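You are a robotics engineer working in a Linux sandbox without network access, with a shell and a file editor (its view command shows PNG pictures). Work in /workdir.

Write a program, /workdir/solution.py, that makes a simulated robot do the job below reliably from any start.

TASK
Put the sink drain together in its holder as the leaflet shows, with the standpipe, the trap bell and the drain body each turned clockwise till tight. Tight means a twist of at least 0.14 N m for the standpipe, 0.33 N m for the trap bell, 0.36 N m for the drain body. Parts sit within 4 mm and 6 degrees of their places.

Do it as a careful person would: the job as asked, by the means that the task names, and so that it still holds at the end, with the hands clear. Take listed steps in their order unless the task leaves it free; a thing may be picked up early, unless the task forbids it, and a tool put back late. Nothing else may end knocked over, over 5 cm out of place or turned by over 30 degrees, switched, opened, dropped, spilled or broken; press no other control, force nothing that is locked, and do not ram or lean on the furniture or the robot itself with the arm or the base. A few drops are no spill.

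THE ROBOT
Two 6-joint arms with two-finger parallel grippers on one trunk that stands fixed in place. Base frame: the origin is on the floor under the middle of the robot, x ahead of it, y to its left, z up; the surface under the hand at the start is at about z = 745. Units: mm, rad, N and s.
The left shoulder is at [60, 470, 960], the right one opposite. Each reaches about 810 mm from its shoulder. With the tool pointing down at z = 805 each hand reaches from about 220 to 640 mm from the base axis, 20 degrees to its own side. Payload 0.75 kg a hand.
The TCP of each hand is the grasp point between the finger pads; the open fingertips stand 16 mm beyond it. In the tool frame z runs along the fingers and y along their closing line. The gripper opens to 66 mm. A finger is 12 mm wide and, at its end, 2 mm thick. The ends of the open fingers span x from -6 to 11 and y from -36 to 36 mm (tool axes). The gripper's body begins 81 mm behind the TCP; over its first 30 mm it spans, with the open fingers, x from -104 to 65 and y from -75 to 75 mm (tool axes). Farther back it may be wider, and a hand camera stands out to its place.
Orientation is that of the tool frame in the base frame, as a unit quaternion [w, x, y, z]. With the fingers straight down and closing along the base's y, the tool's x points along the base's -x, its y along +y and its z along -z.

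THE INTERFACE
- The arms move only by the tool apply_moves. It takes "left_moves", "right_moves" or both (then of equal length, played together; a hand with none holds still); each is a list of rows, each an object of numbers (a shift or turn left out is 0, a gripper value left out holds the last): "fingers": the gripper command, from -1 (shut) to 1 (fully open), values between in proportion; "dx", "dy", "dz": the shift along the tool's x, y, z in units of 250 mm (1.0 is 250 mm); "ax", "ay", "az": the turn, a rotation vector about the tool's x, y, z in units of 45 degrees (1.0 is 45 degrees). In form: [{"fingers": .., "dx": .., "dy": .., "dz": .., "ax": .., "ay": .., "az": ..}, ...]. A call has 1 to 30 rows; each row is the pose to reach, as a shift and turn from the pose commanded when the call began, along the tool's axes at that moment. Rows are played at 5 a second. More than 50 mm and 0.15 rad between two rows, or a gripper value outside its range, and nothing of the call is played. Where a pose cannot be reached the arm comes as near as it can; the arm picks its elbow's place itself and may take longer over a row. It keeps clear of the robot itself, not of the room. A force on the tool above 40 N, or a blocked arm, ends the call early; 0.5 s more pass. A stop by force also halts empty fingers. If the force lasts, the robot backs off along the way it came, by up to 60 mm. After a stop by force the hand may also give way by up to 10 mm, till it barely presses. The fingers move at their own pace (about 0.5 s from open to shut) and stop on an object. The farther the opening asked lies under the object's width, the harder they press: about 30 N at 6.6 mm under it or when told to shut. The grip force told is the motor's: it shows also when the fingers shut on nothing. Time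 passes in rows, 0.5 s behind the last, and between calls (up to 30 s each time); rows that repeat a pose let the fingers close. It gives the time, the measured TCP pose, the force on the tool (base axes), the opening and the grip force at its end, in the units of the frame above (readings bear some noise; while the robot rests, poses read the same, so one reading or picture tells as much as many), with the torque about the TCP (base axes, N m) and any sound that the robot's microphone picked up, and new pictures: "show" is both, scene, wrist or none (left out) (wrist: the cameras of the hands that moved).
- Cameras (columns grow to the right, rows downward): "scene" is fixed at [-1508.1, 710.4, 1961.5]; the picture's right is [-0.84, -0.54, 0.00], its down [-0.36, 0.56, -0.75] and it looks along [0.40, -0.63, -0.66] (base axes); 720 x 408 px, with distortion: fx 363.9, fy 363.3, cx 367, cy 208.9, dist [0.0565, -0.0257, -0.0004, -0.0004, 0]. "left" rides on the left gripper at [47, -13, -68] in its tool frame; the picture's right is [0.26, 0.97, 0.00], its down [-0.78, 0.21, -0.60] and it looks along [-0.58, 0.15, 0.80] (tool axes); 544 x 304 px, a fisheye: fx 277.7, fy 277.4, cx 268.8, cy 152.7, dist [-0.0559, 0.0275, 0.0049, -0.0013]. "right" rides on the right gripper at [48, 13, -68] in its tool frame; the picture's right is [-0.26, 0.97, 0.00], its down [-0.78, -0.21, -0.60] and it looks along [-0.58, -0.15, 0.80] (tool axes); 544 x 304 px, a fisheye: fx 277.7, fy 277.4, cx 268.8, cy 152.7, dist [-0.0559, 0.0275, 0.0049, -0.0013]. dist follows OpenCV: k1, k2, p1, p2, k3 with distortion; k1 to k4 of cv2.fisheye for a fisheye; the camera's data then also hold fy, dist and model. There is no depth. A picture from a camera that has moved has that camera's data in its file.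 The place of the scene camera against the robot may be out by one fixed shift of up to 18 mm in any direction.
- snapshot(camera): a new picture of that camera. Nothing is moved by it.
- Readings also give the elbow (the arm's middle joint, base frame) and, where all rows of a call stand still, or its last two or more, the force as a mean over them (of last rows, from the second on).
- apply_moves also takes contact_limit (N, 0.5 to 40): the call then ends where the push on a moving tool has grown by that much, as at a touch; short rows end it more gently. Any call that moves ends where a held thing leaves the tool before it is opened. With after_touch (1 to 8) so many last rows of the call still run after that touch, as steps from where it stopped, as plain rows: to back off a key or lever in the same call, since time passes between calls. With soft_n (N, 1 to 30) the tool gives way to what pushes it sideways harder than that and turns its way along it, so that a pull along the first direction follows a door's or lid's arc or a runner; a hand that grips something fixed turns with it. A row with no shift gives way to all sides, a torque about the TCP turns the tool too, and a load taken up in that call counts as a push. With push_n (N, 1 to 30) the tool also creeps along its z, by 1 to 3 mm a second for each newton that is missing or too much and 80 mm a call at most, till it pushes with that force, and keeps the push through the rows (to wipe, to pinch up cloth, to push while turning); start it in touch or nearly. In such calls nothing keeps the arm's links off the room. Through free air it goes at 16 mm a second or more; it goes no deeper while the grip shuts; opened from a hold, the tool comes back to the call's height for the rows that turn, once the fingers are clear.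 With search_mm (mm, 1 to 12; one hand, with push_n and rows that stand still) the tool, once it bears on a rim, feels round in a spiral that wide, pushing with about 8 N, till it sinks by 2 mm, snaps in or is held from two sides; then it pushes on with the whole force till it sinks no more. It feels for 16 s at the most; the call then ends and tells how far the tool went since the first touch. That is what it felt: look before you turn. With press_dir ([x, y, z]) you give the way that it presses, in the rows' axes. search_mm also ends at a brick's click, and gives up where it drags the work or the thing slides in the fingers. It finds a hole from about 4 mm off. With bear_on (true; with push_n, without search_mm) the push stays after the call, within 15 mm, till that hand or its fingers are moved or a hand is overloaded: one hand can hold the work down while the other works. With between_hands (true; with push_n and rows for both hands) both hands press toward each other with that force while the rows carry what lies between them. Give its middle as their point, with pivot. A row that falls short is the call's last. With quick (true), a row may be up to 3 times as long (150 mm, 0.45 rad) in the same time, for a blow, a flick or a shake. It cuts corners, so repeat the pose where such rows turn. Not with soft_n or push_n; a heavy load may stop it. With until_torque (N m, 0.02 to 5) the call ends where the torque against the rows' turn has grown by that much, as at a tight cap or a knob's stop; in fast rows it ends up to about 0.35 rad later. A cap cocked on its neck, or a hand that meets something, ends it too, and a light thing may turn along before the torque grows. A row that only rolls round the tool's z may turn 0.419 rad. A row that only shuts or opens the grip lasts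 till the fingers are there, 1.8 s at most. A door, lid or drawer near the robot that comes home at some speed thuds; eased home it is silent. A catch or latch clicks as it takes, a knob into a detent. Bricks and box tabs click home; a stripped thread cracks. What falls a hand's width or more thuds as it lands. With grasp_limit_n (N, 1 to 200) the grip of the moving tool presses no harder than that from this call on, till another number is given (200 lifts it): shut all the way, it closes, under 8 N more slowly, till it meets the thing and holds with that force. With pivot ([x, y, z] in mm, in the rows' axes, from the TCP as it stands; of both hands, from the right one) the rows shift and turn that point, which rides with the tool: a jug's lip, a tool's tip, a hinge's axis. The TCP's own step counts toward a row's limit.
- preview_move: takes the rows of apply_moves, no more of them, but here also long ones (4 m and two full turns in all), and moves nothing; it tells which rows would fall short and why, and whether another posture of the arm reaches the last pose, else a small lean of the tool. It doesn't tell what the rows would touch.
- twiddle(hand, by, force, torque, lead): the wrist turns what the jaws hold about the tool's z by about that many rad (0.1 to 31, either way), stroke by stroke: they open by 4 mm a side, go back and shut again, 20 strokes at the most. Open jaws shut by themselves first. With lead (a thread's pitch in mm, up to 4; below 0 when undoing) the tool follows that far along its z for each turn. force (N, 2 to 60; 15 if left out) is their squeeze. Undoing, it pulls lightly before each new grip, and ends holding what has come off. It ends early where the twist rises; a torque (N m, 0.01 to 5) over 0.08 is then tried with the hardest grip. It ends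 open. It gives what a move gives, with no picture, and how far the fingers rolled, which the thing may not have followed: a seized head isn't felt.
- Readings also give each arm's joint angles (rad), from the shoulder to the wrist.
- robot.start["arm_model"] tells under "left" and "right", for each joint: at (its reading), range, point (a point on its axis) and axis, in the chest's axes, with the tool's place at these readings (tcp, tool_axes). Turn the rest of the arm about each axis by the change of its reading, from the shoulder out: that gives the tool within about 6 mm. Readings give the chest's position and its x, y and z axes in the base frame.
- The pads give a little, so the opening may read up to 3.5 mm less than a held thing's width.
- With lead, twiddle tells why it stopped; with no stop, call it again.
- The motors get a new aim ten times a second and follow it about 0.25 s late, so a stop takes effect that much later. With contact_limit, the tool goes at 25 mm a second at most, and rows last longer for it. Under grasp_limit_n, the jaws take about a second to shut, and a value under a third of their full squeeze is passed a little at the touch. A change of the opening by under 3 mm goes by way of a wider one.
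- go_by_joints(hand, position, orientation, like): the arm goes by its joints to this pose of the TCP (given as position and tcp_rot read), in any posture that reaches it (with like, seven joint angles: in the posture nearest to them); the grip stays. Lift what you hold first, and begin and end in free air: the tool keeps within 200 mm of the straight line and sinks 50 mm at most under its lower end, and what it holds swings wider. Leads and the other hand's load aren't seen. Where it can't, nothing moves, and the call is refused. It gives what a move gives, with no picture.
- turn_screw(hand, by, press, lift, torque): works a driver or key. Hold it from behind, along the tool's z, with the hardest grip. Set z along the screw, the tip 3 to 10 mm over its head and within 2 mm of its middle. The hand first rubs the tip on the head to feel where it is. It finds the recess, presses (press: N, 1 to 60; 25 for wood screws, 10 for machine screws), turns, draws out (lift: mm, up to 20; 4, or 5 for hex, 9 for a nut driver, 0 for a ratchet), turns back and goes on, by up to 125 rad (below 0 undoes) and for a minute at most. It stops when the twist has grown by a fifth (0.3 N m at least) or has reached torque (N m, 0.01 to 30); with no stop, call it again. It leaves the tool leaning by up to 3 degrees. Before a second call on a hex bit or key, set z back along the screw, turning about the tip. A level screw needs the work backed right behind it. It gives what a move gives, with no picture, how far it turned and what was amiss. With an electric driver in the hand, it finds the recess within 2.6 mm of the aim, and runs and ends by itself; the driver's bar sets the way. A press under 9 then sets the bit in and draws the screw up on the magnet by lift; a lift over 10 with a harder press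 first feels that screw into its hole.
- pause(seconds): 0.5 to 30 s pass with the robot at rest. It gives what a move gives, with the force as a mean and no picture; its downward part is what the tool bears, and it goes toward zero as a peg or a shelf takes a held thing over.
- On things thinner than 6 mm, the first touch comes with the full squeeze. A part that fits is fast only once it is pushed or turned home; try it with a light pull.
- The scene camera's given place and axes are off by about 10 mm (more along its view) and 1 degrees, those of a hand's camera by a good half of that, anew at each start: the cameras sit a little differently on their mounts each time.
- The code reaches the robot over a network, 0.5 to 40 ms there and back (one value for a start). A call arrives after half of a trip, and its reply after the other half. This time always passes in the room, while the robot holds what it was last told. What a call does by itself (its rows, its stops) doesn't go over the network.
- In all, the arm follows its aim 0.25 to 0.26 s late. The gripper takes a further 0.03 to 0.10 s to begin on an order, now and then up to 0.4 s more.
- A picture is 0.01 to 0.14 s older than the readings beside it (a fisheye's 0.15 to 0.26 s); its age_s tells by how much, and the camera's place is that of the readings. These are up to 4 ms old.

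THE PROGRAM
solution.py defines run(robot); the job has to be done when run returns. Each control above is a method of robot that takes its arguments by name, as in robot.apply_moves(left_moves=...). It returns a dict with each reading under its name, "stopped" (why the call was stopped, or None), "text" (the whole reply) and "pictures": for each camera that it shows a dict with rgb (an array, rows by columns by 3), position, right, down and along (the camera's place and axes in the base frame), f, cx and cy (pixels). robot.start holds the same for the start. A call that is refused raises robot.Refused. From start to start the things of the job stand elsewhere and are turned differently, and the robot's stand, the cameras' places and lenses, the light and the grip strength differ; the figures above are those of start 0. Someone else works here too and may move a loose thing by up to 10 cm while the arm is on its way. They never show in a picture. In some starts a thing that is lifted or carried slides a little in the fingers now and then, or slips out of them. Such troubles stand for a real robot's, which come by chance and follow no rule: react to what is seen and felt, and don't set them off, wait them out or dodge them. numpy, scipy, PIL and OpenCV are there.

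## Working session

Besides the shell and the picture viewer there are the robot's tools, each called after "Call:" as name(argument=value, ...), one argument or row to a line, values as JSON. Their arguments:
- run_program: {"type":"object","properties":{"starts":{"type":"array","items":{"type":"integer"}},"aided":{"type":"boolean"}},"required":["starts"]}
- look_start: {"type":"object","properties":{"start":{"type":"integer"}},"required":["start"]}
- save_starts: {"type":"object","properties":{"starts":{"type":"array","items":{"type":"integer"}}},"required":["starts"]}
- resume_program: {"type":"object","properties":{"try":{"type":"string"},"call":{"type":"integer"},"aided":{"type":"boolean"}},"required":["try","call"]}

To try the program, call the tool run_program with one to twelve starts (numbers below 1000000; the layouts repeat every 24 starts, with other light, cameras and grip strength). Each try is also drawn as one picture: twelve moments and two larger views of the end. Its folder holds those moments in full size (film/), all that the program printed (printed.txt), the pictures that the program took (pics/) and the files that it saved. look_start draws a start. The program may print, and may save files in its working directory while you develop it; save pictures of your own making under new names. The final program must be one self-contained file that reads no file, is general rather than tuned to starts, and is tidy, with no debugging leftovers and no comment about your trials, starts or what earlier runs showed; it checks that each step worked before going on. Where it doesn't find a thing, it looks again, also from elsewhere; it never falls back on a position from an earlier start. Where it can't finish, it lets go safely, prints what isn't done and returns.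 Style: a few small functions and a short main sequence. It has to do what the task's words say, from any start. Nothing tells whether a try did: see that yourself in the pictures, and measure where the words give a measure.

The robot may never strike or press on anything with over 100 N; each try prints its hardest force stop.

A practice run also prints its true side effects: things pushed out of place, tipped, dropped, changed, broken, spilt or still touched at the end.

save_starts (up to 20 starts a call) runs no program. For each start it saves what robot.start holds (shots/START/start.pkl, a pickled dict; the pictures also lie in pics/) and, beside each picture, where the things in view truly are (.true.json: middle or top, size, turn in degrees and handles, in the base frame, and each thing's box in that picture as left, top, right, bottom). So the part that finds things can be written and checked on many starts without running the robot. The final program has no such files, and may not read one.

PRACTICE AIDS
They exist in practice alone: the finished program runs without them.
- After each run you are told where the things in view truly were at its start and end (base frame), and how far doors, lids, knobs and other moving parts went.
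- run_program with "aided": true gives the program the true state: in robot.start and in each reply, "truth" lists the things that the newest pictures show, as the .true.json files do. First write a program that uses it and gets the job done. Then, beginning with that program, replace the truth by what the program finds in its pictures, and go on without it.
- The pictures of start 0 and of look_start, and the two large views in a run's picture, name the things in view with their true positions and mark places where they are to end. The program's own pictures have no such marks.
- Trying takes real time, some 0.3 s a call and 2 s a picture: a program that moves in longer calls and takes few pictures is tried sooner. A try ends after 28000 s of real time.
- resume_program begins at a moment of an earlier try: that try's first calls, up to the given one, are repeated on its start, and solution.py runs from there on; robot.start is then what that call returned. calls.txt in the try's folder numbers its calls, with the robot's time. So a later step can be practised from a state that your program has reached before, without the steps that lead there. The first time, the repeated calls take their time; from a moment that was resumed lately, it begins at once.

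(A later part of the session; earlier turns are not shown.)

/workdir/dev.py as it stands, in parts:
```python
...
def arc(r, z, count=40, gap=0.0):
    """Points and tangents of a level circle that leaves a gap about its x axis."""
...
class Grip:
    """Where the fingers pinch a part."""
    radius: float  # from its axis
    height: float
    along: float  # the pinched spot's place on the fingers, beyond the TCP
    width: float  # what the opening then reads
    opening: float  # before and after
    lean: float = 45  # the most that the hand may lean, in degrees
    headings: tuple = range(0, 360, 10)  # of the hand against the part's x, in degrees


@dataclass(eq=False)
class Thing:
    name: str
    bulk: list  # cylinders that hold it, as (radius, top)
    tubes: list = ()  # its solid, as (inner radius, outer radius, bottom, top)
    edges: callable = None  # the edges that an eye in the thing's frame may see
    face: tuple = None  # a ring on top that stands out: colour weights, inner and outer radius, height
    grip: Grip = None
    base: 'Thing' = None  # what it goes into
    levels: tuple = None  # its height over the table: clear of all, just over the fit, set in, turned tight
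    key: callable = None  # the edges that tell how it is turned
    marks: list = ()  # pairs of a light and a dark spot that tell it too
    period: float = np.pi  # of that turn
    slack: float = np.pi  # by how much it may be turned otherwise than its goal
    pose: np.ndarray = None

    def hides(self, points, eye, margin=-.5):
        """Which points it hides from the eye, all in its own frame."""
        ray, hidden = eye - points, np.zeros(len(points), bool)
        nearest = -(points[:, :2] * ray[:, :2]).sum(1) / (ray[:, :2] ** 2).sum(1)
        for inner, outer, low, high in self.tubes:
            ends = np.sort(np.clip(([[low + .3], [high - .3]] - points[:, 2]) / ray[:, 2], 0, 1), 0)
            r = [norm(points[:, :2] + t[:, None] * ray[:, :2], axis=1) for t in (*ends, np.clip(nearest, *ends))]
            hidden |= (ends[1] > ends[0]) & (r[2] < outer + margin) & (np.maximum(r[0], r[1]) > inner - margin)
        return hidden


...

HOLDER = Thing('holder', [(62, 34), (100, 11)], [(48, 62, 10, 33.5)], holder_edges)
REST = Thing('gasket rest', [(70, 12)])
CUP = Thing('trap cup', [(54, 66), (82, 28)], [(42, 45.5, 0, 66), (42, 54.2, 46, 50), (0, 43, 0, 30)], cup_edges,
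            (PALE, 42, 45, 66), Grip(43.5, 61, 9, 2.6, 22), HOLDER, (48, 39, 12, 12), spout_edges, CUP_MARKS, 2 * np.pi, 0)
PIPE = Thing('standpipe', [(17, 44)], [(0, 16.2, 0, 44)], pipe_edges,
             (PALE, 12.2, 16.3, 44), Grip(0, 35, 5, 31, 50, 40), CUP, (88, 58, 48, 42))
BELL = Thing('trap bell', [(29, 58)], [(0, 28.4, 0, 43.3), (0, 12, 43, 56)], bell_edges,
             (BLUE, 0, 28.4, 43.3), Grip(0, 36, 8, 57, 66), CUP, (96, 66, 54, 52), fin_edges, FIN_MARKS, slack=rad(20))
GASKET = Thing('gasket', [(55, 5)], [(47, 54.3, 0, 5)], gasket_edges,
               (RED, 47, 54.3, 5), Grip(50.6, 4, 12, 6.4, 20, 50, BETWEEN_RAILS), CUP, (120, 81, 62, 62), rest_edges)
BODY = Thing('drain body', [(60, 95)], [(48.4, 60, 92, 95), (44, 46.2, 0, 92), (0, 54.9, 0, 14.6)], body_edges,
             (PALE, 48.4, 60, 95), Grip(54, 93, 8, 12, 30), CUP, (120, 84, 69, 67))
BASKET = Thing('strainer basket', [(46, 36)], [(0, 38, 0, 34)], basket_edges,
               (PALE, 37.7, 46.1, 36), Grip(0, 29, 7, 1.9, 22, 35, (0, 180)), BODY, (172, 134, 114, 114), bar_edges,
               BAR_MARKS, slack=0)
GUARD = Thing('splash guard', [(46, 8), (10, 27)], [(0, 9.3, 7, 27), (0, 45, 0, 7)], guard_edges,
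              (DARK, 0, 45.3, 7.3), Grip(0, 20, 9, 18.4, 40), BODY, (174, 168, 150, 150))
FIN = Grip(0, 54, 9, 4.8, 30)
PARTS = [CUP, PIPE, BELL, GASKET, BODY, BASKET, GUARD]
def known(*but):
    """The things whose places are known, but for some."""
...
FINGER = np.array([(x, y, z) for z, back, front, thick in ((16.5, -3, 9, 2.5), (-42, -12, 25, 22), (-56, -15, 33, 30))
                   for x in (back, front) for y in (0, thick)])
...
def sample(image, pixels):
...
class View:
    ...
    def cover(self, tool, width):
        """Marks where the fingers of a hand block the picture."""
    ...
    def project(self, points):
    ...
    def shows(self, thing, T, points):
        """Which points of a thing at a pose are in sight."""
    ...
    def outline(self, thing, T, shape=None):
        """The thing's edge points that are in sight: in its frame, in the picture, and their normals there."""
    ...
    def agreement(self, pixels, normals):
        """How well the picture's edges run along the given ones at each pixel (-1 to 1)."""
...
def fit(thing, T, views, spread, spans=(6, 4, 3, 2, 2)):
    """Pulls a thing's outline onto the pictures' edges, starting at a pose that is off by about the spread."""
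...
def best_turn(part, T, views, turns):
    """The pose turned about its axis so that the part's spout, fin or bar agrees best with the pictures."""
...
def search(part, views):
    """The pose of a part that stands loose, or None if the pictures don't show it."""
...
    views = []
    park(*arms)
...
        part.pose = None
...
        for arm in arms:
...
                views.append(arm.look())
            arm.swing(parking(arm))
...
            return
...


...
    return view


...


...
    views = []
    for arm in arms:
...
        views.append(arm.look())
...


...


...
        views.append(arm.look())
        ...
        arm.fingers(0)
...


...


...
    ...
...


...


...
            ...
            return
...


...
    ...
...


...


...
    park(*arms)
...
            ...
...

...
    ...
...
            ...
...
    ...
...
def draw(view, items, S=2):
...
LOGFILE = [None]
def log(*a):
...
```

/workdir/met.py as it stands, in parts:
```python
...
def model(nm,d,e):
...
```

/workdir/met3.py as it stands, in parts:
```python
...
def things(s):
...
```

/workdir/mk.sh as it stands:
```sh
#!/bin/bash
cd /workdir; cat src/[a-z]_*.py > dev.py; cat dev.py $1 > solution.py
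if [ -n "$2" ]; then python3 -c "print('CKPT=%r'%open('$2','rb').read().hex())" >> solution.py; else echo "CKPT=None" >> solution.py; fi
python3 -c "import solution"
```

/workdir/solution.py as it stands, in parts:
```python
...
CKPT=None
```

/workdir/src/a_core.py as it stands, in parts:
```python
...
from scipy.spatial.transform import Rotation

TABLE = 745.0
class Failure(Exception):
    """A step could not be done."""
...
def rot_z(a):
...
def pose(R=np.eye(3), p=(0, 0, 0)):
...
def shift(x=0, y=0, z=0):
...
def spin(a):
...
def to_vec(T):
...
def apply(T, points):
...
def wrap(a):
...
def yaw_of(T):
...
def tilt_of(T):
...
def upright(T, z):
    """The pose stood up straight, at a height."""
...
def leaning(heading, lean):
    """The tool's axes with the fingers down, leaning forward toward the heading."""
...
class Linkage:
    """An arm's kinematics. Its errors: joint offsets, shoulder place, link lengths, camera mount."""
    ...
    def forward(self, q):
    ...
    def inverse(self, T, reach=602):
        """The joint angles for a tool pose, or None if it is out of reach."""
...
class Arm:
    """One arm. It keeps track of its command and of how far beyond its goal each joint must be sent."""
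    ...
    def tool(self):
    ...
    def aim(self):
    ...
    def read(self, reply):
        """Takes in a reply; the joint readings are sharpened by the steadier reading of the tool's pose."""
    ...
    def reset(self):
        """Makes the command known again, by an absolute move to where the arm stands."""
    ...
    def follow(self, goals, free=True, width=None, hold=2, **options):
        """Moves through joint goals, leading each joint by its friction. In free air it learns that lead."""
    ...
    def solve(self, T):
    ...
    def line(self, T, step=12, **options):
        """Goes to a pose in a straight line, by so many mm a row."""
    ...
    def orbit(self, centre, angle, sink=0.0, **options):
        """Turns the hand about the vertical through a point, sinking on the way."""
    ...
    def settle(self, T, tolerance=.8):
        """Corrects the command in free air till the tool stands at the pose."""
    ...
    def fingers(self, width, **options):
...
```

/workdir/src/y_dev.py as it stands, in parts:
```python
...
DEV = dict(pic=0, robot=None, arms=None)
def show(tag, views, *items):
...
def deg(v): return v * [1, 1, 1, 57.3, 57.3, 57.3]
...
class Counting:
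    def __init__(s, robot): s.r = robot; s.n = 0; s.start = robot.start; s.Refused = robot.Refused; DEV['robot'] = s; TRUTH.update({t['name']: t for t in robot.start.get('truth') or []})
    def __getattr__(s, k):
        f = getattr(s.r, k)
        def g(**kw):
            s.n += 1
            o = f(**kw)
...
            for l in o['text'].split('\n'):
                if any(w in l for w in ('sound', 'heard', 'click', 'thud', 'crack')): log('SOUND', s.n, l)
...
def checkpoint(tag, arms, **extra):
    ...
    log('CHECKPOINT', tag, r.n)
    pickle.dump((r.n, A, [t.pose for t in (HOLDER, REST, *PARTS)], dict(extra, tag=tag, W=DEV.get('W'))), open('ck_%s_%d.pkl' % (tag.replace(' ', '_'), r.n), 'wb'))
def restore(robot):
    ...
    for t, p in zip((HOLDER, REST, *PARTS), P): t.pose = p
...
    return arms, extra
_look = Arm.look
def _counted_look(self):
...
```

```bash
cd /workdir; cat > src/c_calib.py <<'E'


# ---------------------------------------------------------------- calibration

def viewpoint(arm, target, distance, swing=0.0, lean=0.0, roll=0.0, floor=TABLE + 120):
    """A tool pose that shows the target just ahead of the fingertips, as near to the asked one as the arm allows."""
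    for share, farther in product((1, .6, .3, 0), range(0, 200, 10)):
        for extra in rad([*range(0, 55, 5), *range(-5, -35, -5)]):
            R = leaning(bearing(arm, target) + share * swing, lean + extra) @ rot_z(roll)
            T = pose(R, target - R @ ([48, 0, -68] + (distance + farther) * np.array([-.47, 0, .88])))
            if arm.model.inverse(T, 595) is not None:
                if apply(T, hand_points(66))[:, 2].min() > floor:
                    return T
                break
    raise Failure(f'the {arm.side} hand cannot look at {target.round()}')


def parking(arm):
    return pose(leaning(0, 0), [320, arm.model.shoulder[1] * .9, 1030])


def spot_holder(view, guess, reach):
    """Searches round a guess for the wooden holder and fits its pose as this view sees it."""
    grid = np.mgrid[-reach:reach + 1:4, -reach:reach + 1:4, 0:1].reshape(3, -1).T
    ring = view.project(apply(guess, arc(55, 33.5, 16, .5)[:, :3]) + grid[:, None])
    r, g, b = np.moveaxis(sample(view.image, ring), -1, 0)
    wooden = ((r > 1.35 * b + 10) & (g > 1.15 * b) & (r > .98 * g)).mean(1)
    grid, fits = grid[wooden > max(.4, wooden.max() - .3)], []
    for height in (-15, 0, 15) if len(grid) else ():
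        points, _, normals = view.outline(HOLDER, shift(*grid.mean(0)) @ guess)
        toward = view.camera[:3, 3] - guess[:3, 3] - grid
        moves = grid + toward * height / toward[:, 2:]
        score = view.agreement(view.project(apply(guess, points) + moves[:, None]), normals).sum(1)
        T = shift(*moves[score.argmax()]) @ guess
        fits.append(fit(HOLDER, T, [view], [30, 30, 30, .1, .1, .1], spans=(10, 8, 6, 5, 4, 3, 3, 2, 2)))
    return max((f for f in fits if f.count > 90 and f.quality > .65), key=lambda f: f.quality, default=None)


class Calibration:
    """Finds the holder's place and both arms' errors from views of the holder."""
    SLACK = np.diag(np.square([.4, .4, .4, .002, .002, .002]))

    def __init__(self, arms):
        self.arms, self.sightings, self.state = arms, [], np.zeros(39)

    def unpack(self, state):
        errors = state[3:].reshape(2, 18) * Linkage.SPREAD
        models = {arm: Linkage(arm.side, e) for arm, e in zip(self.arms, errors)}
        return models, shift(490 + 100 * state[0], 100 * state[1], TABLE) @ spin(.2 * state[2] - np.pi / 2)

    def misses(self, state):
        models, holder = self.unpack(state)
        misses = [state]
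        for view, seen, weight in self.sightings:
            camera = models[view.arm].forward(view.q) @ view.arm.camera @ models[view.arm].mount
            misses.append(weight @ to_vec(inv(camera @ seen) @ holder))
        return np.concatenate(misses)

    def count(self, arm):
        return sum(view.arm is arm for view, *_ in self.sightings)

    def look(self, arm, distance, angles, aside=(0, 0)):
        """Looks for the holder from one viewpoint, and takes in what is seen."""
        guess = shift(*aside) @ self.unpack(self.state)[1]
        arm.swing(viewpoint(arm, guess[:3, 3] + [0, 0, 20], distance, *rad(angles)))
        view = arm.look()
        found = spot_holder(view, guess, 160 if HOLDER.pose is None else 70 if self.count(arm) < 2 else 20)
        log('holder', arm.side, found and (found.quality, found.count, deg(to_vec(inv(guess) @ found.pose))))
        if found:
            weight = np.linalg.cholesky(inv(2 * inv(found.information) + self.SLACK)).T
            self.sightings.append((view, inv(view.camera) @ found.pose, weight))
            self.state = least_squares(self.misses, self.state, loss='soft_l1', f_scale=2, max_nfev=12).x
            models, HOLDER.pose = self.unpack(self.state)
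            for seer in filter(self.count, self.arms):
                seer.model = models[seer]
        return found


VIEWPOINTS = [(250, 0, 30, 0), (200, -60, 10, 0), (200, -35, 22, 60), (190, 0, 0, 110), (190, 0, 25, 80),
              (200, 60, 10, 0), (200, 35, 22, -60), (190, 0, 0, -110), (190, 0, 25, -80)]


def calibrate(arms):
    """Each hand looks at the holder from many sides, keeping above all parts."""
    calibration = Calibration(arms)
    for arm in arms:
        arm.swing(parking(arm), width=66)
    for arm in arms:
        for aside in (0, 0), (-50, -80), (30, 80), (50, -80), (-50, 80):
            if calibration.look(arm, 300, (0, 5, 0), aside):
                break
        for distance, *angles in VIEWPOINTS:
            calibration.look(arm, distance, angles)
        arm.swing(parking(arm))
        if calibration.count(arm) < 5:
            raise Failure(f'the {arm.side} hand does not find the holder')
    log('calib', HOLDER.pose[:3, 3], np.degrees(yaw_of(HOLDER.pose)), np.std(calibration.misses(calibration.state)[39:]))
E
cat > src/d_plan.py <<'E'


# ---------------------------------------------------------------- planning

def block(xs, ys, zs):
    return np.array(list(product(xs, ys, zs)), float)


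GRIPPER = np.vstack([block((-28, 0, 32), np.linspace(-75, 75, 9), (-76, -108)),
                     block((45, 65), (-30, -10, 10, 30), (-58, -76, -95)),
                     block((-104, -75, -50), (-22, 0, 22), (-92, -130)),
                     block((-30, 30), (-30, 30), (-140, -180, -220))])


def hand_points(width):
    finger = np.vstack([*np.linspace(FINGER[:4], FINGER[4:8], 5), FINGER[8:]]) + [0, width / 2, 0]
    return np.vstack([GRIPPER, finger, finger * [1, -1, 1]])


def bearing(arm, point):
    return np.arctan2(*(point - arm.model.shoulder)[1::-1])


def clearance(points, things):
    """The least distance from the points to the things."""
    least = 100.0
    for thing in things:
        p = apply(inv(thing.pose), points.reshape(-1, 3))
        for radius, top in thing.bulk:
            least = min(least, np.maximum(norm(p[:, :2], axis=1) - radius, p[:, 2] - top).min())
    return least


def beside(T, part):
    """The things round a place, without the part and what stands on that very spot."""
    return [thing for thing in known(part) if norm(thing.pose[:2, 3] - T[:2, 3]) > 20]


def grasp(grip, heading, lean, side):
    """The tool's pose in a part's frame; side tells whether the rim is pinched on the left (1) or right (-1)."""
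    R = leaning(heading, lean)
    return pose(R, rot_z(heading) @ [0, side * grip.radius, grip.height] - R @ [3, 0, grip.along])


def room(arm, T, points, around, rise):
    """How comfortable a tool pose is, by what is left of reach and clearance; minus infinity if it won't do."""
    above = shift(z=rise) @ T
    if arm.model.inverse(above, 600) is None or arm.model.inverse(T, 600) is None:
        return -np.inf
    points = apply(T, points)
    gap = min(clearance(points, around), points[:len(GRIPPER), 2].min() - TABLE)
    spare = 600 - norm(above[:3, 3] - arm.model.hand * above[:3, 2] - arm.model.shoulder)
    return -np.inf if gap < 3 else min(gap, 25) + .6 * min(spare, 20)


def ratings(arm, part, T, headings, lean, side, rise, grip):
    """The comfort of holding the part at a pose, for each heading of the hand."""
    points, around = hand_points(grip.opening), beside(T, part)
    off = abs(wrap(headings + yaw_of(T) - bearing(arm, T[:3, 3])))
    return np.array([room(arm, T @ grasp(grip, h, lean, side), points, around, rise) - 4 * d if d < 1.6 else -np.inf
                     for h, d in zip(headings, off)])


@dataclass
class Plan:
    """A way to take a part somewhere: the arm, the tool's pose in the part's frame, and where the part will end."""
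    score: float
    arm: Arm
    grasp: np.ndarray
    goal: np.ndarray


def plan(arms, part, start, goal, rise):
    """The best way to take a part from one pose to another with a single grip, or None."""
    takes, puts, plans = rad(part.grip.headings), rad(np.arange(0, 360, 10)), []
    turns = puts - takes[:, None]
    allowed = abs(wrap(turns * 2 * np.pi / part.period)) * part.period / (2 * np.pi) <= part.slack + .01
    for arm, lean, side in product(arms, rad(np.arange(15, part.grip.lean + 1, 5)), (1, -1) if part.grip.radius else (0,)):
        scores = (ratings(arm, part, start, takes, lean, side, 40, part.grip)[:, None]
                  + ratings(arm, part, goal, puts, lean, side, rise, part.grip) - 30 * abs(lean - .45))
        i, k = np.unravel_index(np.where(allowed, scores, -np.inf).argmax(), scores.shape)
        if allowed[i, k] and np.isfinite(scores[i, k]):
            plans.append(Plan(scores[i, k], arm, grasp(part.grip, takes[i], lean, side), goal @ spin(turns[i, k])))
    return max(plans, key=lambda p: p.score, default=None)


def relay(arms, part, goal, rise):
    """A plan to a free spot on the table, from which the part can be taken on to its goal."""
    middle, rim = HOLDER.pose[:3, 3], arc(part.bulk[-1][0] + 15, 0, 16)[:, :3]
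    spots = [middle + [x, y, 0] for x in range(-140, 61, 20) for y in range(-260, 261, 20)]
    spots = [spot for spot in spots if clearance(spot + rim, known(part)) > 8 and clearance(spot, known(part)) > 0]
    spots.sort(key=lambda spot: norm(spot - (middle + part.pose[:3, 3]) / 2 + [80, 0, 0]))
    halfway = yaw_of(goal) + wrap(yaw_of(part.pose) - yaw_of(goal)) / 2
    options = []
    for spot, yaw in product(spots[::2], (yaw_of(goal), halfway) if part.slack < 1 else (0,)):
        first = plan(arms, part, part.pose, pose(rot_z(yaw), spot), 40)
        second = first and plan(arms, part, first.goal, goal, rise)
        if second:
            options.append((min(first.score, second.score), first))
        if len(options) > 4:
            break
    if not options:
        raise Failure(f'no hand can take the {part.name} to its place')
    return max(options, key=lambda option: option[0])[1]


def sweep(arms, part, grip, most):
    """The arm, lean, side, first heading and angle of the best clockwise stroke on a part."""
    options = []
    for arm, lean, side in product(arms, rad(np.arange(0, grip.lean + 1, 5)), (1, -1) if grip.radius else (0,)):
        headings = bearing(arm, part.pose[:3, 3]) - yaw_of(part.pose) + rad(np.arange(85, -86, -5))
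        scores = ratings(arm, part, part.pose, headings, lean, side, 28, grip)
        for count in range(5, round(np.degrees(most) / 5) + 2):
            worst = np.lib.stride_tricks.sliding_window_view(scores, count).min(1)
            angle = rad(5 * (count - 1))
            options.append((worst.max() + 30 * angle - 40 * lean, arm, lean, side, headings[worst.argmax()], angle))
    best = max(options, key=lambda option: option[0])
    if not np.isfinite(best[0]):
        raise Failure(f'no hand can turn the {part.name}')
    return best[1:]


# ---------------------------------------------------------------- moving about

def raised(arm, T, z):
    """The pose lifted to a height, and drawn toward the shoulder if that is needed to reach it."""
    T = shift(z=max(0, z - T[2, 3])) @ T
    wrist = T[:3, 3] - arm.model.hand * T[:3, 2] - arm.model.shoulder
    over = max(0, norm(wrist[:2]) - np.sqrt(601 ** 2 - wrist[2] ** 2))
    return shift(*(-over * wrist[:2] / norm(wrist[:2]))) @ T


def crossing(arm, T, points):
    """The two ends of the lowest way across to a pose that passes over everything."""
    options = []
    for z in np.arange(min(arm.aim[2, 3], T[2, 3], 930), 1080, 15):
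        ends = raised(arm, arm.aim, z), raised(arm, T, z)
        a, b = (arm.model.inverse(end, 604.5) for end in ends)
        if a is not None and b is not None:
            swept = np.array([apply(arm.model.forward(q), points) for q in np.linspace(a, b, 25)])
            options.append((min(clearance(swept, known()), swept[..., 2].min() - TABLE - BODY.bulk[0][1], 20), -z, ends))
            if options[-1][0] == 20:
                break
    if not options:
        raise Failure(f'the {arm.side} arm finds no way to {T[:3, 3].round()}')
    return max(options, key=lambda option: option[:2])[2]


def travel(arm, T, width=None, load=np.zeros((0, 3))):
    """Goes up, across and down to a pose, with the points of a load given in the tool's frame."""
    start, end = crossing(arm, T, np.vstack([hand_points(max(arm.width, width or 0)), load]))
    if norm(start - arm.aim) > 1:
        arm.line(start, 15)
    if arm.drifted:
        arm.reset()
    arrived = arm.swing(end, width=width) and (norm(end - T) < 1 or arm.line(T, 15))
    if not arrived:
        raise Failure(f'the {arm.side} arm was stopped on its way to {T[:3, 3].round()}')


def park(*arms):
    for arm in arms:
        if norm(arm.tool[:3, 3] - parking(arm)[:3, 3]) > 30:
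            travel(arm, parking(arm), 66)


def watch(arm, busy, target):
    """Brings the free hand to where it sees the target past the busy hand."""
    other, options = apply(busy.tool, hand_points(busy.width)), []
    for distance, swing in product((230, 280, 330), (0, -25, 25, -50, 50)):
        T = viewpoint(arm, target, distance, rad(swing), rad(30))
        eye = (T @ arm.camera)[:3, 3]
        apart = cdist(apply(T, hand_points(66)), other).min()
        sight = cdist(np.linspace(target, eye, 20), other[:len(GRIPPER)]).min()
        options.append((5 * min(apart, 75) + 3 * min(sight, 55) - .3 * norm(eye - target) - .1 * abs(swing), T))
    travel(arm, max(options, key=lambda option: option[0])[1], 66)
E
cat > src/e_task.py <<'E'


# ---------------------------------------------------------------- looking at the work

def survey(arms, parts):
    """Finds the loose parts in pictures from high up, taking more from elsewhere while one is missing."""
    views = []
    park(*arms)
    for part in parts:
        part.pose = None
    for x, z, lean, offsets in (290, 1070, -8, (210, 100, -10)), (380, 1000, 0, (260, 150, 40)), (230, 980, 10, (250, 120, 0)):
        for arm in arms:
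            for y in HOLDER.pose[1, 3] + np.sign(arm.model.shoulder[1]) * np.array(offsets):
                arm.swing(raised(arm, pose(leaning(0, rad(lean)), [x, y, z]), z), width=66)
                views.append(arm.look())
            arm.swing(parking(arm))
        for part in sorted(parts, key=lambda part: -part.bulk[0][1]):
            if part.pose is None:
                part.pose = search(part, views)
                note('survey', part, part.pose)
        if GASKET in parts and GASKET.pose is not None and GASKET.pose[2, 3] > TABLE + 5:
            REST.pose = upright(GASKET.pose, TABLE)
        if all(part.pose is not None for part in parts):
            return
    if parts[0].pose is None:
        raise Failure(f'the {parts[0].name} is not found')


def anchored(view):
    """The view, with its camera put right by where it sees the holder."""
    found = fit(HOLDER, HOLDER.pose, [view], [1.5, 1.5, 1, .003, .003, .003])
    log('  anchor', view.arm.side, found.quality, found.count, deg(to_vec(inv(HOLDER.pose) @ found.pose)))
    if found.good:
        view.camera = HOLDER.pose @ inv(found.pose) @ view.camera
    return view


def locate(part, T, views, heights=(0,), tilt=.04):
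    """The best fit of a part near a pose, tried at several heights."""
    fits = [fit(part, shift(z=z) @ T, views, [4, 4, 3, tilt, tilt, .001], (9, 6, 4, 3, 2, 2)) for z in heights]
    found = max(fits, key=lambda f: f.quality)
    if part.marks:
        found.pose = best_turn(part, found.pose, views, rad(np.arange(-12, 12.1, .75)))
    return found


def inspect(arms, part, expected):
    """Both hands look at a part in the holder; notes where it and its base are, and tells whether it was seen."""
    views = []
    for arm in arms:
        travel(arm, viewpoint(arm, expected[:3, 3] + [0, 0, 20], 230, lean=rad(25), floor=expected[2, 3] + 90), 66)
        views.append(arm.look())
    part.pose = expected
    views = [anchored(view) for view in views]
    found = locate(part, expected, views, (0, 4, 8, 14))
    part.pose = found.pose
    if part.base is not HOLDER:
        base = fit(part.base, part.base.pose, views, [1.5, 1.5, 1.5, .02, .02, .001])
        part.base.pose = base.pose if base.good else part.base.pose
        note('base', part.base, base.pose, base)
    note('inspect', part, found.pose, found)
    show('inspect', views, (part, found.pose))
    return found.good


def seated(part, level):
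    """Whether the part sits in its base, at that height over the table."""
    miss = to_vec(inv(goal_of(part, level)) @ part.pose)
    turned = abs(np.sin(yaw_of(part.pose) - yaw_of(HOLDER.pose))) > np.sin(rad(4.5)) and part.slack == 0
    log('  seated?', part.name, miss[:3], np.degrees(tilt_of(part.pose)), turned)
    return norm(miss[:2]) < 3.5 and abs(miss[2]) < 2.5 and tilt_of(part.pose) < rad(3.5) and not turned


# ---------------------------------------------------------------- carrying

def nearest(arms):
    return min(arms, key=lambda arm: norm(arm.model.shoulder - HOLDER.pose[:3, 3]))


def goal_of(part, level):
    return pose(HOLDER.pose[:3, :3], [*part.base.pose[:2, 3], TABLE + level])


def holds(arm, grip):
    return max(.7, grip.width - 3.5) < arm.width < grip.width + 3.5


def take(way, part):
    """Looks at the part from close by, and picks it up if it still is where it was; tells whether it is held."""
    arm, start, views = way.arm, part.pose, []
    heading = np.arctan2(*(start @ way.grasp)[1::-1, 2]) - bearing(arm, start[:3, 3])
    travel(arm, viewpoint(arm, apply(start, np.array([0, 0, part.bulk[0][1]])), 170, wrap(heading), .2), part.grip.opening)
    for _ in range(2):
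        views.append(arm.look())
        found = locate(part, part.pose, views, tilt=.004)
        last = fit(part, found.pose, views[-1:], [1, 1, 1, .004, .004, .001], (3, 2))
        note('near', part, found.pose, found, last.quality, last.count)
        show('near', views[-1:], (part, found.pose))
        if not found.good or last.quality < .45 or norm(found.pose[:3, 3] - start[:3, 3]) > 12:
            return False
        part.pose = found.pose
        T = part.pose @ way.grasp
        if len(views) == 1:
            travel(arm, raised(arm, T, T[2, 3] + 35))
    arm.settle(raised(arm, T, T[2, 3] + 22))
    if arm.line(T, 6):
        arm.settle(T)
        log('  at', deg(to_vec(inv(T) @ arm.tool)))
        arm.fingers(0)
        log('  shut', arm.width, arm.reply[arm.side + '_grip_force'], deg(to_vec(inv(T) @ arm.tool)))
    if holds(arm, part.grip):
        part.pose = None
        arm.line(raised(arm, T, T[2, 3] + 30), 6)
    return holds(arm, part.grip)


def in_hand(arm, other, part, held):
    """The part's pose in the tool's frame, as both hands' cameras see it; None if it is gone."""
    own, across = arm.look(), other.look()
    across.cover(arm.tool, arm.width)
    part.pose = arm.tool @ held
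    found = locate(part, part.pose, [own, anchored(across)], (0, -4, -8, 4), tilt=.08)
    note('held', part, found.pose, found, arm.width, deg(to_vec(inv(part.pose) @ found.pose)))
    show('held', [own, across], (part, found.pose))
    part.pose = None
    return inv(arm.tool) @ found.pose if found.good and holds(arm, part.grip) else None


def press_in(arm, T):
    """Lowers the held part to a little under its seat, circling if it stands on a rim; tells whether it got there."""
    low = shift(z=-3) @ T
    arm.line(low, 3, free=False)
    for radius in 2, 4, None:
        log('  pressed', (arm.tool - T)[:3, 3], arm.reply[arm.side + '_ft_force'])
        if arm.tool[2, 3] < T[2, 3] + 2 or arm.drifted or not radius:
            break
        circle = [shift(radius * np.cos(a), radius * np.sin(a)) @ low for a in np.arange(0, 7, .45)]
        arm.follow([arm.solve(P) for P in (*circle, low)], free=False)
    return arm.tool[2, 3] < T[2, 3] + 2


def let_go(arm, grip):
    arm.fingers(grip.opening)
    arm.goal = arm.q
    arm.line(raised(arm, arm.tool, arm.tool[2, 3] + 28), 7)
    if arm.drifted:
        arm.reset()


def put(arms, way, part, clear, mouth):
    """Carries the held part over its goal, measures it there and sets it in; tells whether it stayed in the hand."""
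    arm, held = way.arm, inv(way.grasp)
    other = arms[arms[0] is arm]
    load = apply(held, arc(part.bulk[-1][0], -8, 12)[:, :3])
    travel(arm, shift(z=clear) @ way.goal @ way.grasp, load=np.vstack([load, apply(held, arc(part.bulk[0][0], -8, 12)[:, :3])]))
    watch(other, arm, way.goal[:3, 3] + [0, 0, clear])
    for _ in range(4):
        held = in_hand(arm, other, part, held)
        if held is None:
            return False
        T = way.goal @ inv(held)
        arm.line(shift(z=mouth) @ T, 5)
        arm.settle(shift(z=mouth) @ T, .6)
        held = in_hand(arm, other, part, held)
        if held is None:
            return False
        T = way.goal @ inv(held)
        arm.settle(shift(z=mouth) @ T, .6)
        log('  mouth', deg(to_vec(inv(shift(z=mouth) @ way.goal) @ arm.tool @ held)))
        if part is GASKET or press_in(arm, T):
            break
        arm.line(shift(z=mouth + 4) @ T, 5)
    let_go(arm, part.grip)
    return True


def install(arms, part):
    """Takes a part to its place, by way of the table if one grip won't do, till it is seen to sit there."""
    clear, mouth, seat, _ = part.levels
    for _ in range(8):
        park(*arms)
        if part.pose is None:
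            survey(arms, PARTS[PARTS.index(part):])
        goal = goal_of(part, seat)
        if part is BELL:  # so that its fin ends up pointing along the nearer arm
            goal = pose(rot_z(bearing(nearest(arms), goal[:3, 3]) + rad(100)), goal[:3, 3])
        direct = plan(arms, part, part.pose, goal, clear - seat)
        way = direct or relay(arms, part, goal, clear - seat)
        log('PLAN', part.name, way.arm.side, bool(direct), way.score, way.goal[:3, 3], np.degrees([tilt_of(way.grasp), yaw_of(inv(part.pose) @ way.goal)]))
        if not (take(way, part) and put(arms, way, part, *((clear - seat, mouth - seat) if direct else (35, 10)))):
            let_go(way.arm, part.grip)
            part.pose = None
        elif not direct:
            part.pose = way.goal
        elif not inspect(arms, part, way.goal):
            part.pose = None
        elif seated(part, seat):
            return
    raise Failure(f'the {part.name} does not get into its place')


# ---------------------------------------------------------------- turning

def grab(arm, part, T, grip):
    """Comes down on a part in the holder and shuts the fingers on it."""
    above = shift(z=28) @ T
    if norm(arm.aim[:3, 3] - T[:3, 3]) > 130:
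        travel(arm, above, grip.opening)
    else:
        arm.swing(above, width=grip.opening)
    arm.settle(above, 2)
    arm.line(T, 7)
    arm.settle(T)
    arm.fingers(0)
    log('  grab', arm.width, deg(to_vec(inv(T) @ arm.tool)), arm.moment @ arm.tool[:3, 2])
    if not holds(arm, grip):
        raise Failure(f'the {part.name} cannot be gripped for turning')


def turn(arm, centre, angle, sink=0.0, **options):
    """Turns what is held clockwise; gives how far the hand went."""
    before = arm.tool
    arm.orbit(centre, -angle, sink * angle, free=False, **options)
    log('  turn', np.degrees([angle, -yaw_of(arm.tool @ inv(before))]), apply(arm.tool @ inv(before), centre) - centre, arm.drifted, arm.width, arm.moment @ arm.tool[:3, 2], peek(arm))
    return -yaw_of(arm.tool @ inv(before))


def strokes(arms, part, total):
    """Takes the part again and again for turning it; gives the arm and the angle that each stroke may have."""
    park(*arms)
    arm, lean, side, heading, angle = sweep(arms, part, part.grip, min(total, rad(120)))
    log('SWEEP', part.name, arm.side, side, np.degrees([lean, heading + yaw_of(part.pose) - bearing(arm, part.pose[:3, 3]), angle]))
    return arm, upright(part.pose, TABLE + part.levels[2]) @ grasp(part.grip, heading, lean, side), angle


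def tighten_pipe(arms):
    """Three turns bring the standpipe to its stop, which must then halt two strokes in a row."""
    arm, T, most = strokes(arms, PIPE, 6 * np.pi)
    turned, stops, sink = 0, 0, 1 / np.pi
    for _ in range(30):
        grab(arm, PIPE, shift(z=-min(6, sink * turned)) @ T, PIPE.grip)
        turned += turn(arm, PIPE.pose[:3, 3], np.clip(6 * np.pi - turned + rad(10), rad(25), most), sink, until_torque=.17)
        stops = stops + 1 if arm.drifted and turned > rad(960) else 0
        let_go(arm, PIPE.grip)
        if stops == 2:
            return rad(1080)
    raise Failure('the standpipe does not get tight')


def turn_by(arms, part, total, sink):
    """Turns a part through an angle in strokes, and keeps hold of it."""
    arm, T, most = strokes(arms, part, total + rad(20))
    count = int(np.ceil((total + rad(20)) / most - .01))
    for k in range(count):
        if k:
            let_go(arm, part.grip)
        grab(arm, part, shift(z=-sink * total * k / count) @ T, part.grip)
        turn(arm, part.pose[:3, 3], (total + rad(20)) / count - rad(20) * (k == count - 1), sink)
    return arm


def wring(arm, centre, step, done):
    """Turns on in small steps till the sign of tightness shows."""
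    for _ in range(15):
        turn(arm, centre, rad(step))
        if done(-arm.moment @ arm.tool[:3, 2]):
            return True
    return False


def tighten_bell(arms):
    """A quarter turn by its round side, then on by its fin till that forces the jaws apart."""
    let_go(turn_by(arms, BELL, rad(90), 4 / np.pi), BELL.grip)
    inspect(arms, BELL, upright(BELL.pose @ spin(-rad(90)), TABLE + BELL.levels[3]))
    park(*arms)
    arm = nearest(arms)
    heading = np.pi * (np.cos(yaw_of(BELL.pose) - bearing(arm, BELL.pose[:3, 3])) < 0)
    lean = max(rad(np.arange(10, 46, 5)), key=lambda lean: -20 * lean + ratings(
        arm, BELL, BELL.pose, heading - rad([0, 15, 30]), lean, 0, 28, FIN).min())
    grab(arm, BELL, upright(BELL.pose, TABLE + BELL.levels[3]) @ grasp(FIN, heading, lean, 0), FIN)
    if not wring(arm, BELL.pose[:3, 3], 4, lambda twist: arm.width > FIN.width + 2.8 and twist > .2):
        raise Failure('the trap bell does not get tight')
    let_go(arm, FIN)
    return rad(3)


def tighten_body(arms):
    """Half a turn by its rim; the last twist is about the pinch, so that nothing is pushed over."""
    arm = turn_by(arms, BODY, rad(168), 2 / np.pi)
    if not (wring(arm, BODY.pose[:3, 3], 3, lambda twist: twist > .3)
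            and wring(arm, arm.tool[:3, 3], 4, lambda twist: twist > .6)):
        raise Failure('the drain body does not get tight')
    let_go(arm, BODY.grip)
    return np.pi


def tighten(arms, part):
    angle = {PIPE: tighten_pipe, BELL: tighten_bell, BODY: tighten_body}[part](arms)
    if not (inspect(arms, part, upright(part.pose @ spin(-angle), TABLE + part.levels[3])) and seated(part, part.levels[3])):
        raise Failure(f'the {part.name} does not sit right after turning')
E
sed -i 's/^from scipy.spatial.transform import Rotation/from scipy.spatial.distance import cdist\nfrom scipy.spatial.transform import Rotation/' src/a_core.py
cat >> src/y_dev.py <<'E'
TRUTH = {}
def true_pose(part):
    t = TRUTH.get(part.name)
    if t is None or 'W' not in DEV: return None
    T = pose(rot_z(rad(t['yaw'])), t['centre'][:2] + [t['foot_top_z'][0]])
    return DEV['W'] @ (T @ shift(-14) if part is CUP else T), t['tilt']
def note(tag, part, T, found=None, *more):
    if T is None: return log(' ', tag, part.name, 'NONE', TRUTH.get(part.name, {}).get('centre'))
    tp = true_pose(part); e = ''
    if tp:
        y = np.degrees((yaw_of(T) - yaw_of(tp[0]) + part.period / 2) % part.period - part.period / 2)
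        e = 'ERR %s yaw %.1f truetilt %s' % (np.round(T[:3, 3] - tp[0][:3, 3], 1), y if part.key else 0, tp[1])
    log(' ', tag, part.name, T[:3, 3] - HOLDER.pose[:3, 3], 'tilt', np.degrees(tilt_of(T)), (found.quality, found.count) if found else '', *more, e, '#%d' % DEV['robot'].n)
def peek(arm):
    if not DEV.get('peek'): return ''
    arm.robot.snapshot(camera=arm.side)
    return [(n[-4:], TRUTH[n]['yaw'], TRUTH[n]['tilt'], TRUTH[n]['foot_top_z'][0]) for n in DEV['peek'] if n in TRUTH]
def align():
    if 'valve plate' in TRUTH and HOLDER.pose is not None:
        c = TRUTH['valve plate']['centre']
        DEV['W'] = HOLDER.pose @ inv(shift(c[0] + 79, c[1] + 505, TABLE) @ spin(-np.pi / 2))
E
python3 - <<'E'
p='/workdir/src/y_dev.py';s=open(p).read()
s=s.replace("""            o = f(**kw)
            for l""","""            o = f(**kw)
            for t in o.get('truth') or []: TRUTH[t['name']] = t
            for l""")
s=s.replace("DEV['robot'] = s\n","DEV['robot'] = s; TRUTH.update({t['name']: t for t in robot.start.get('truth') or []})\n")
s=s.replace("dict(extra, tag=tag))","dict(extra, tag=tag, W=DEV.get('W')))")
s=s.replace("    return arms, extra\n","    if extra.get('W') is not None: DEV['W'] = extra['W']\n    return arms, extra\n")
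open(p,'w').write(s)
E
cat > main.py <<'E'
import traceback, time
def run(robot):
    LOGFILE[0] = open('log.txt', 'w')
    robot = Counting(robot)
    steps = [(f, p) for p in PARTS for f in ((install, tighten) if p in (PIPE, BELL, BODY) else (install,))]
    try:
        if CKPT:
            arms, extra = restore(robot); first = extra['step']
        else:
            arms = [Arm(robot, 'left'), Arm(robot, 'right')]; first = 0
            calibrate(arms); align()
            survey(arms, PARTS)
        for k, (f, p) in list(enumerate(steps))[first:]:
            checkpoint('%d_%s' % (k, f.__name__), arms, step=k)
            DEV['peek'] = [p.name, CUP.name] if f is tighten and TRUTH and PEEK else None
            log('STEP', k, f.__name__, p.name, 'cpu', time.process_time())
            f(arms, p)
        park(*arms)
        print('done', robot.n, 'cpu %.0f' % time.process_time())
    except Exception as e:
        log(traceback.format_exc()); print('FAILED', robot.n, repr(e)[:200])
PEEK = True
E
./mk.sh main.py && echo ok
```

```text
ok
```

```bash
cd /workdir; cat > t.py <<'E'
from sv import *
import dev,time,sys
LOGFILE[0]=open('/dev/null','w')
for s in range(12):
    V,arms,T=load(s);t0=time.time()
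    for t in (HOLDER,REST,*PARTS): t.pose=T[t.name]
    row=[]
    for part in PARTS:
        clear,mouth,seat,_=part.levels
        goal=goal_of(part,seat)
        if part is BELL: goal = pose(rot_z(bearing(nearest(arms), goal[:3, 3]) + rad(100)), goal[:3, 3])
        w=plan(arms,part,part.pose,goal,clear-seat);r=''
        if not w:
            try:
                w=relay(arms,part,goal,clear-seat);r='RELAY%s %s%.0f>'%((w.goal[:2,3]-HOLDER.pose[:2,3]).round(),w.arm.side[0],w.score);part.pose=w.goal
                w=plan(arms,part,part.pose,goal,clear-seat)
            except Failure as e: row.append('FAIL '+part.name);part.pose=goal;continue
        part.pose=w.goal
        row.append('%s %s%s%.0f/%.0f'%(part.name.split()[-1][:4],r,w.arm.side[0],180-np.degrees(tilt_of(w.grasp)),w.score))
        if part in (PIPE,BELL,BODY):
            a,lean,side,h,ang=sweep(arms,part,part.grip,rad({PIPE:120,BELL:110,BODY:120}[part]));row[-1]+=' [%s %.0f %.0f]'%(a.side[0],np.degrees(lean),np.degrees(ang))
    print(s,' | '.join(row),'%.1fs'%(time.time()-t0))
V,arms,T=load(6)
for t in (HOLDER,REST,*PARTS): t.pose=None
t0=time.time()
for v in V[6:16]:
    f=spot_holder(v,shift(20,30)@T['holder'],70);print(f and (round(f.quality,2),f.count,(f.pose-T['holder'])[:3,3].round(1)),end=' ')
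print(time.time()-t0)
E
python3 t.py
```

```text
0 cup l25/73 | stan r25/67 [r 15 120] | bell l25/71 [r 15 110] | gask r25/72 | body r25/73 [r 25 120] | bask r25/68 | guar l25/73 1.9s
1 cup l45/63 | stan r25/73 [r 35 120] | bell l45/61 [r 35 110] | gask r25/73 | body r25/73 [r 40 110] | bask r35/56 | guar r35/69 1.2s
2 cup l25/73 | stan l25/72 [l 25 120] | bell l25/71 [l 25 110] | gask r25/71 | body r30/70 [l 25 110] | FAIL strainer basket | guar l25/73 5.6s
3 cup l30/71 | stan l30/68 [r 40 90] | bell l30/67 [r 40 90] | gask r25/71 | body r30/70 [r 45 90] | FAIL strainer basket | guar r35/68 5.8s
4 cup l25/71 | stan l25/69 [r 15 120] | bell l25/71 [r 15 110] | gask r25/71 | body r25/73 [r 25 120] | bask r25/65 | guar l25/73 2.0s
5 cup l25/73 | stan l25/73 [l 25 120] | bell l25/72 [l 25 110] | gask l25/73 | FAIL drain body | FAIL strainer basket | guar l25/71 5.9s
6 cup l35/67 | stan r25/73 [r 0 120] | bell r25/49 [r 0 110] | gask r25/70 | body r25/73 [r 0 120] | bask r25/64 | guar r25/71 1.7s
7 cup l25/73 | stan l25/72 [r 20 110] | bell l25/69 [r 25 110] | gask l25/73 | body r25/73 [r 40 115] | bask r30/62 | guar l25/73 1.9s
8 cup l30/69 | stan l35/67 [r 15 120] | bell l35/68 [r 10 110] | gask r25/72 | body r25/73 [r 25 120] | bask r25/66 | guar r25/73 1.6s
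9 cup l25/72 | stan l25/69 [l 20 120] | bell l25/70 [l 20 110] | gask r25/71 | body r35/69 [l 30 120] | FAIL strainer basket | guar l25/72 5.3s
10 cup l25/72 | stan l25/73 [r 30 120] | bell l25/71 [r 30 110] | gask r25/71 | body r25/73 [r 40 115] | bask r30/62 | guar r25/73 1.6s
11 cup l25/72 | stan l25/71 [l 25 120] | bell l25/70 [l 20 110] | gask r25/70 | body r35/69 [l 25 110] | FAIL strainer basket | guar l25/72 6.1s
None (0.89, 115, array([ 0.9, -0.2, -0.4])) (0.86, 167, array([ 0.3, -0.3,  0.3])) (0.83, 174, array([-0.5, -1.1, -0.6])) (0.81, 160, array([0.4, 0.5, 0.4])) (0.84, 171, array([-0.1,  0.2, -0.3])) (0.91, 186, array([-0.1,  0.1, -0.1])) (0.85, 192, array([-0. ,  0. , -0.1])) (0.76, 183, array([ 0.2,  0.2, -0. ])) (0.91, 177, array([ 0.3, -0.2,  0. ])) 1.1998233795166016
```

```bash
cd /workdir; cat > t.py <<'E'
from sv import *
LOGFILE[0]=open('/dev/null','w')
for s,part in ((2,BASKET),(3,BASKET),(5,BODY)):
    V,arms,T=load(s)
    for t in (HOLDER,REST,*PARTS): t.pose=T[t.name]
    for p in PARTS[:PARTS.index(part)]: p.pose=goal_of(p,p.levels[3])
    print(s,[(t.name[-5:],t.pose[:2,3].round()) for t in known() if t in (HOLDER,REST,BODY,BASKET,GUARD)],np.degrees(yaw_of(part.pose)))
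    goal=goal_of(part,part.levels[2]);rise=part.levels[0]-part.levels[2]
    for a in arms:
        for lean in (25,35,45):
            print(a.side,lean,'take',np.max([ratings(a,part,part.pose,rad(part.grip.headings),rad(lean),sd,40,part.grip).max() for sd in (1,-1)]),'put',np.max([ratings(a,part,goal,rad(part.grip.headings),rad(lean),sd,rise,part.grip).max() for sd in (1,-1)]))
    middle, rim = HOLDER.pose[:3, 3], arc(part.bulk[-1][0] + 15, 0, 16)[:, :3]
    for x in range(60,-141,-20): print(''.join('.#'[int(clearance(middle+[x,y,0]+rim,known(part))<=8)] for y in range(260,-261,-20)))
E
python3 t.py
```

```text
2 [('older', array([493.,  33.])), (' rest', array([ 409., -165.])), (' body', array([493.,  33.])), ('asket', array([ 415., -322.])), ('guard', array([329.,  -2.]))] -74.89047546066118
left 25 take -inf put 29.754779684769343
left 35 take -inf put 33.81775471104565
left 45 take -inf put 33.81775471104565
right 25 take 31.253616568020576 put -inf
right 35 take 31.253616568020576 put -inf
right 45 take 31.253616568020576 put 34.22174715044777
......###############......
.....#####################.
.....######################
.....######################
.....######################
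.....######################
......#####################
......#####################
.......####################
........###################
.........##################
3 [('older', array([539.,  -8.])), (' rest', array([ 394., -207.])), (' body', array([539.,  -8.])), ('asket', array([ 605., -331.])), ('guard', array([387., -21.]))] -100.66500720917796
left 25 take -inf put -inf
left 35 take -inf put -inf
left 45 take -inf put 22.762077648807278
right 25 take 32.46303074473584 put -inf
right 35 take 32.46303074473584 put -inf
right 45 take 32.46303074473584 put 27.28549877270345
......###############......
.....#################.....
.....#################.....
.....#################.....
.....#####################.
.....######################
......#####################
......#####################
.......####################
........###################
........###################
5 [('older', array([545.,  89.])), (' rest', array([420., -82.])), (' body', array([595., -74.])), ('asket', array([ 542., -232.])), ('guard', array([418., 345.]))] -149.0461886342233
left 25 take -inf put 36.86794954191065
left 35 take -inf put 36.86794954191065
left 45 take -inf put 36.86794954191065
right 25 take 35.61398089225177 put -inf
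right 35 take 36.69258428757249 put -inf
right 45 take 36.69258428757249 put -inf
.....#################..###
.....#################..###
....#######################
.#..#######################
###########################
###########################
###########################
###########################
###########################
..#########################
..#####.###################
```

```bash
cd /workdir; python3 - <<'E'
p='src/b_vision.py';s=open(p).read()
s=s.replace("""    headings: tuple = range(0, 360, 10)  # of the hand against the part's x, in degrees
""","""    headings: tuple = range(0, 360, 10)  # of the hand against the part's x, in degrees
    ahead: float = 0  # of the part's axis, toward the heading
""")
s=s.replace("Grip(0, 29, 7, 1.9, 22, 35, (0, 180))","Grip(0, 31, 9, 1.9, 20, 45, (0, 180), 10)")
s=s.replace("    bulk: list  # cylinders that hold it, as (radius, top)\n","    bulk: list  # rounded blocks that hold it, as (radius, top, half length, half width)\n")
s=s.replace("[(62, 34), (100, 11)]","[(62, 34, 0, 0), (0, 11, 78, 68)]").replace("[(70, 12)]","[(0, 12, 62, 33)]")
s=s.replace("[(54, 66), (82, 28)]","[(54, 66, 0, 0), (82, 28, 0, 0)]").replace("[(17, 44)]","[(17, 44, 0, 0)]").replace("[(29, 58)]","[(29, 58, 0, 0)]")
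s=s.replace("[(55, 5)]","[(55, 5, 0, 0)]").replace("[(60, 95)]","[(60, 95, 0, 0)]").replace("[(46, 36)]","[(46, 36, 0, 0)]").replace("[(46, 8), (10, 27)]","[(10, 27, 0, 0), (46, 8, 0, 0)]")
open(p,'w').write(s)
p='src/d_plan.py';s=open(p).read()
s=s.replace("""        for radius, top in thing.bulk:
            least = min(least, np.maximum(norm(p[:, :2], axis=1) - radius, p[:, 2] - top).min())""","""        for radius, top, *half in thing.bulk:
            aside = norm(np.maximum(abs(p[:, :2]) - half, 0), axis=1) - radius
            least = min(least, np.maximum(aside, p[:, 2] - top).min())""")
s=s.replace("rot_z(heading) @ [0, side * grip.radius, grip.height]","rot_z(heading) @ [grip.ahead, side * grip.radius, grip.height]")
s=s.replace("""    middle, rim = HOLDER.pose[:3, 3], arc(part.bulk[-1][0] + 15, 0, 16)[:, :3]
    spots = [middle + [x, y, 0] for x in range(-140, 61, 20) for y in range(-260, 261, 20)]
    spots = [spot for spot in spots if clearance(spot + rim, known(part)) > 8 and clearance(spot, known(part)) > 0]
""","""    middle = HOLDER.pose[:3, 3]
    spots = [middle + [x, y, 0] for x in range(-150, 61, 15) for y in range(-260, 261, 20)]
    spots = [spot for spot in spots if clearance(spot, known(part)) > part.bulk[-1][0] + 16]
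""")
s=s.replace("    least = 100.0\n","    least = 200.0\n")
s=s.replace("spots[::2]","spots")
open(p,'w').write(s)
E
./mk.sh main.py
cat > t.py <<'E'
from sv import *
import dev,time,sys
LOGFILE[0]=open('/dev/null','w')
for s in range(12):
    V,arms,T=load(s);t0=time.time()
    for t in (HOLDER,REST,*PARTS): t.pose=T[t.name]
    row=[]
    for part in PARTS:
        clear,mouth,seat,_=part.levels
        goal=goal_of(part,seat)
        if part is BELL: goal = pose(rot_z(bearing(nearest(arms), goal[:3, 3]) + rad(100)), goal[:3, 3])
        w=plan(arms,part,part.pose,goal,clear-seat);r=''
        if not w:
            try:
                w=relay(arms,part,goal,clear-seat);r='RELAY%s %s%.0f>'%((w.goal[:2,3]-HOLDER.pose[:2,3]).round(),w.arm.side[0],w.score);part.pose=w.goal
                w=plan(arms,part,part.pose,goal,clear-seat)
            except Failure as e: row.append('FAIL '+part.name);part.pose=goal;continue
        part.pose=w.goal
        if part in (BODY,BASKET): row.append('%s %s%s%.0f/%.0f'%(part.name.split()[-1][:4],r,w.arm.side[0],180-np.degrees(tilt_of(w.grasp)),w.score))
    print(s,' | '.join(row),'%.1fs'%(time.time()-t0))
E
python3 t.py
```

```text
0 body r25/73 | bask r25/68 1.5s
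1 body r25/73 | bask r40/56 0.9s
2 body r30/70 | bask r45/53 1.0s
3 body r30/70 | bask r45/46 0.9s
4 body r25/73 | bask r25/65 1.2s
5 body RELAY[ -15. -160.] r72>l40/65 | bask RELAY[-150.    0.] r57>l35/54 10.8s
6 body r25/73 | bask r25/64 1.1s
7 body r25/73 | bask r35/60 1.2s
8 body r25/73 | bask r25/66 1.1s
9 body r35/69 | bask r45/50 0.9s
10 body r25/73 | bask r35/62 1.2s
11 body r35/69 | bask r45/52 1.0s
```

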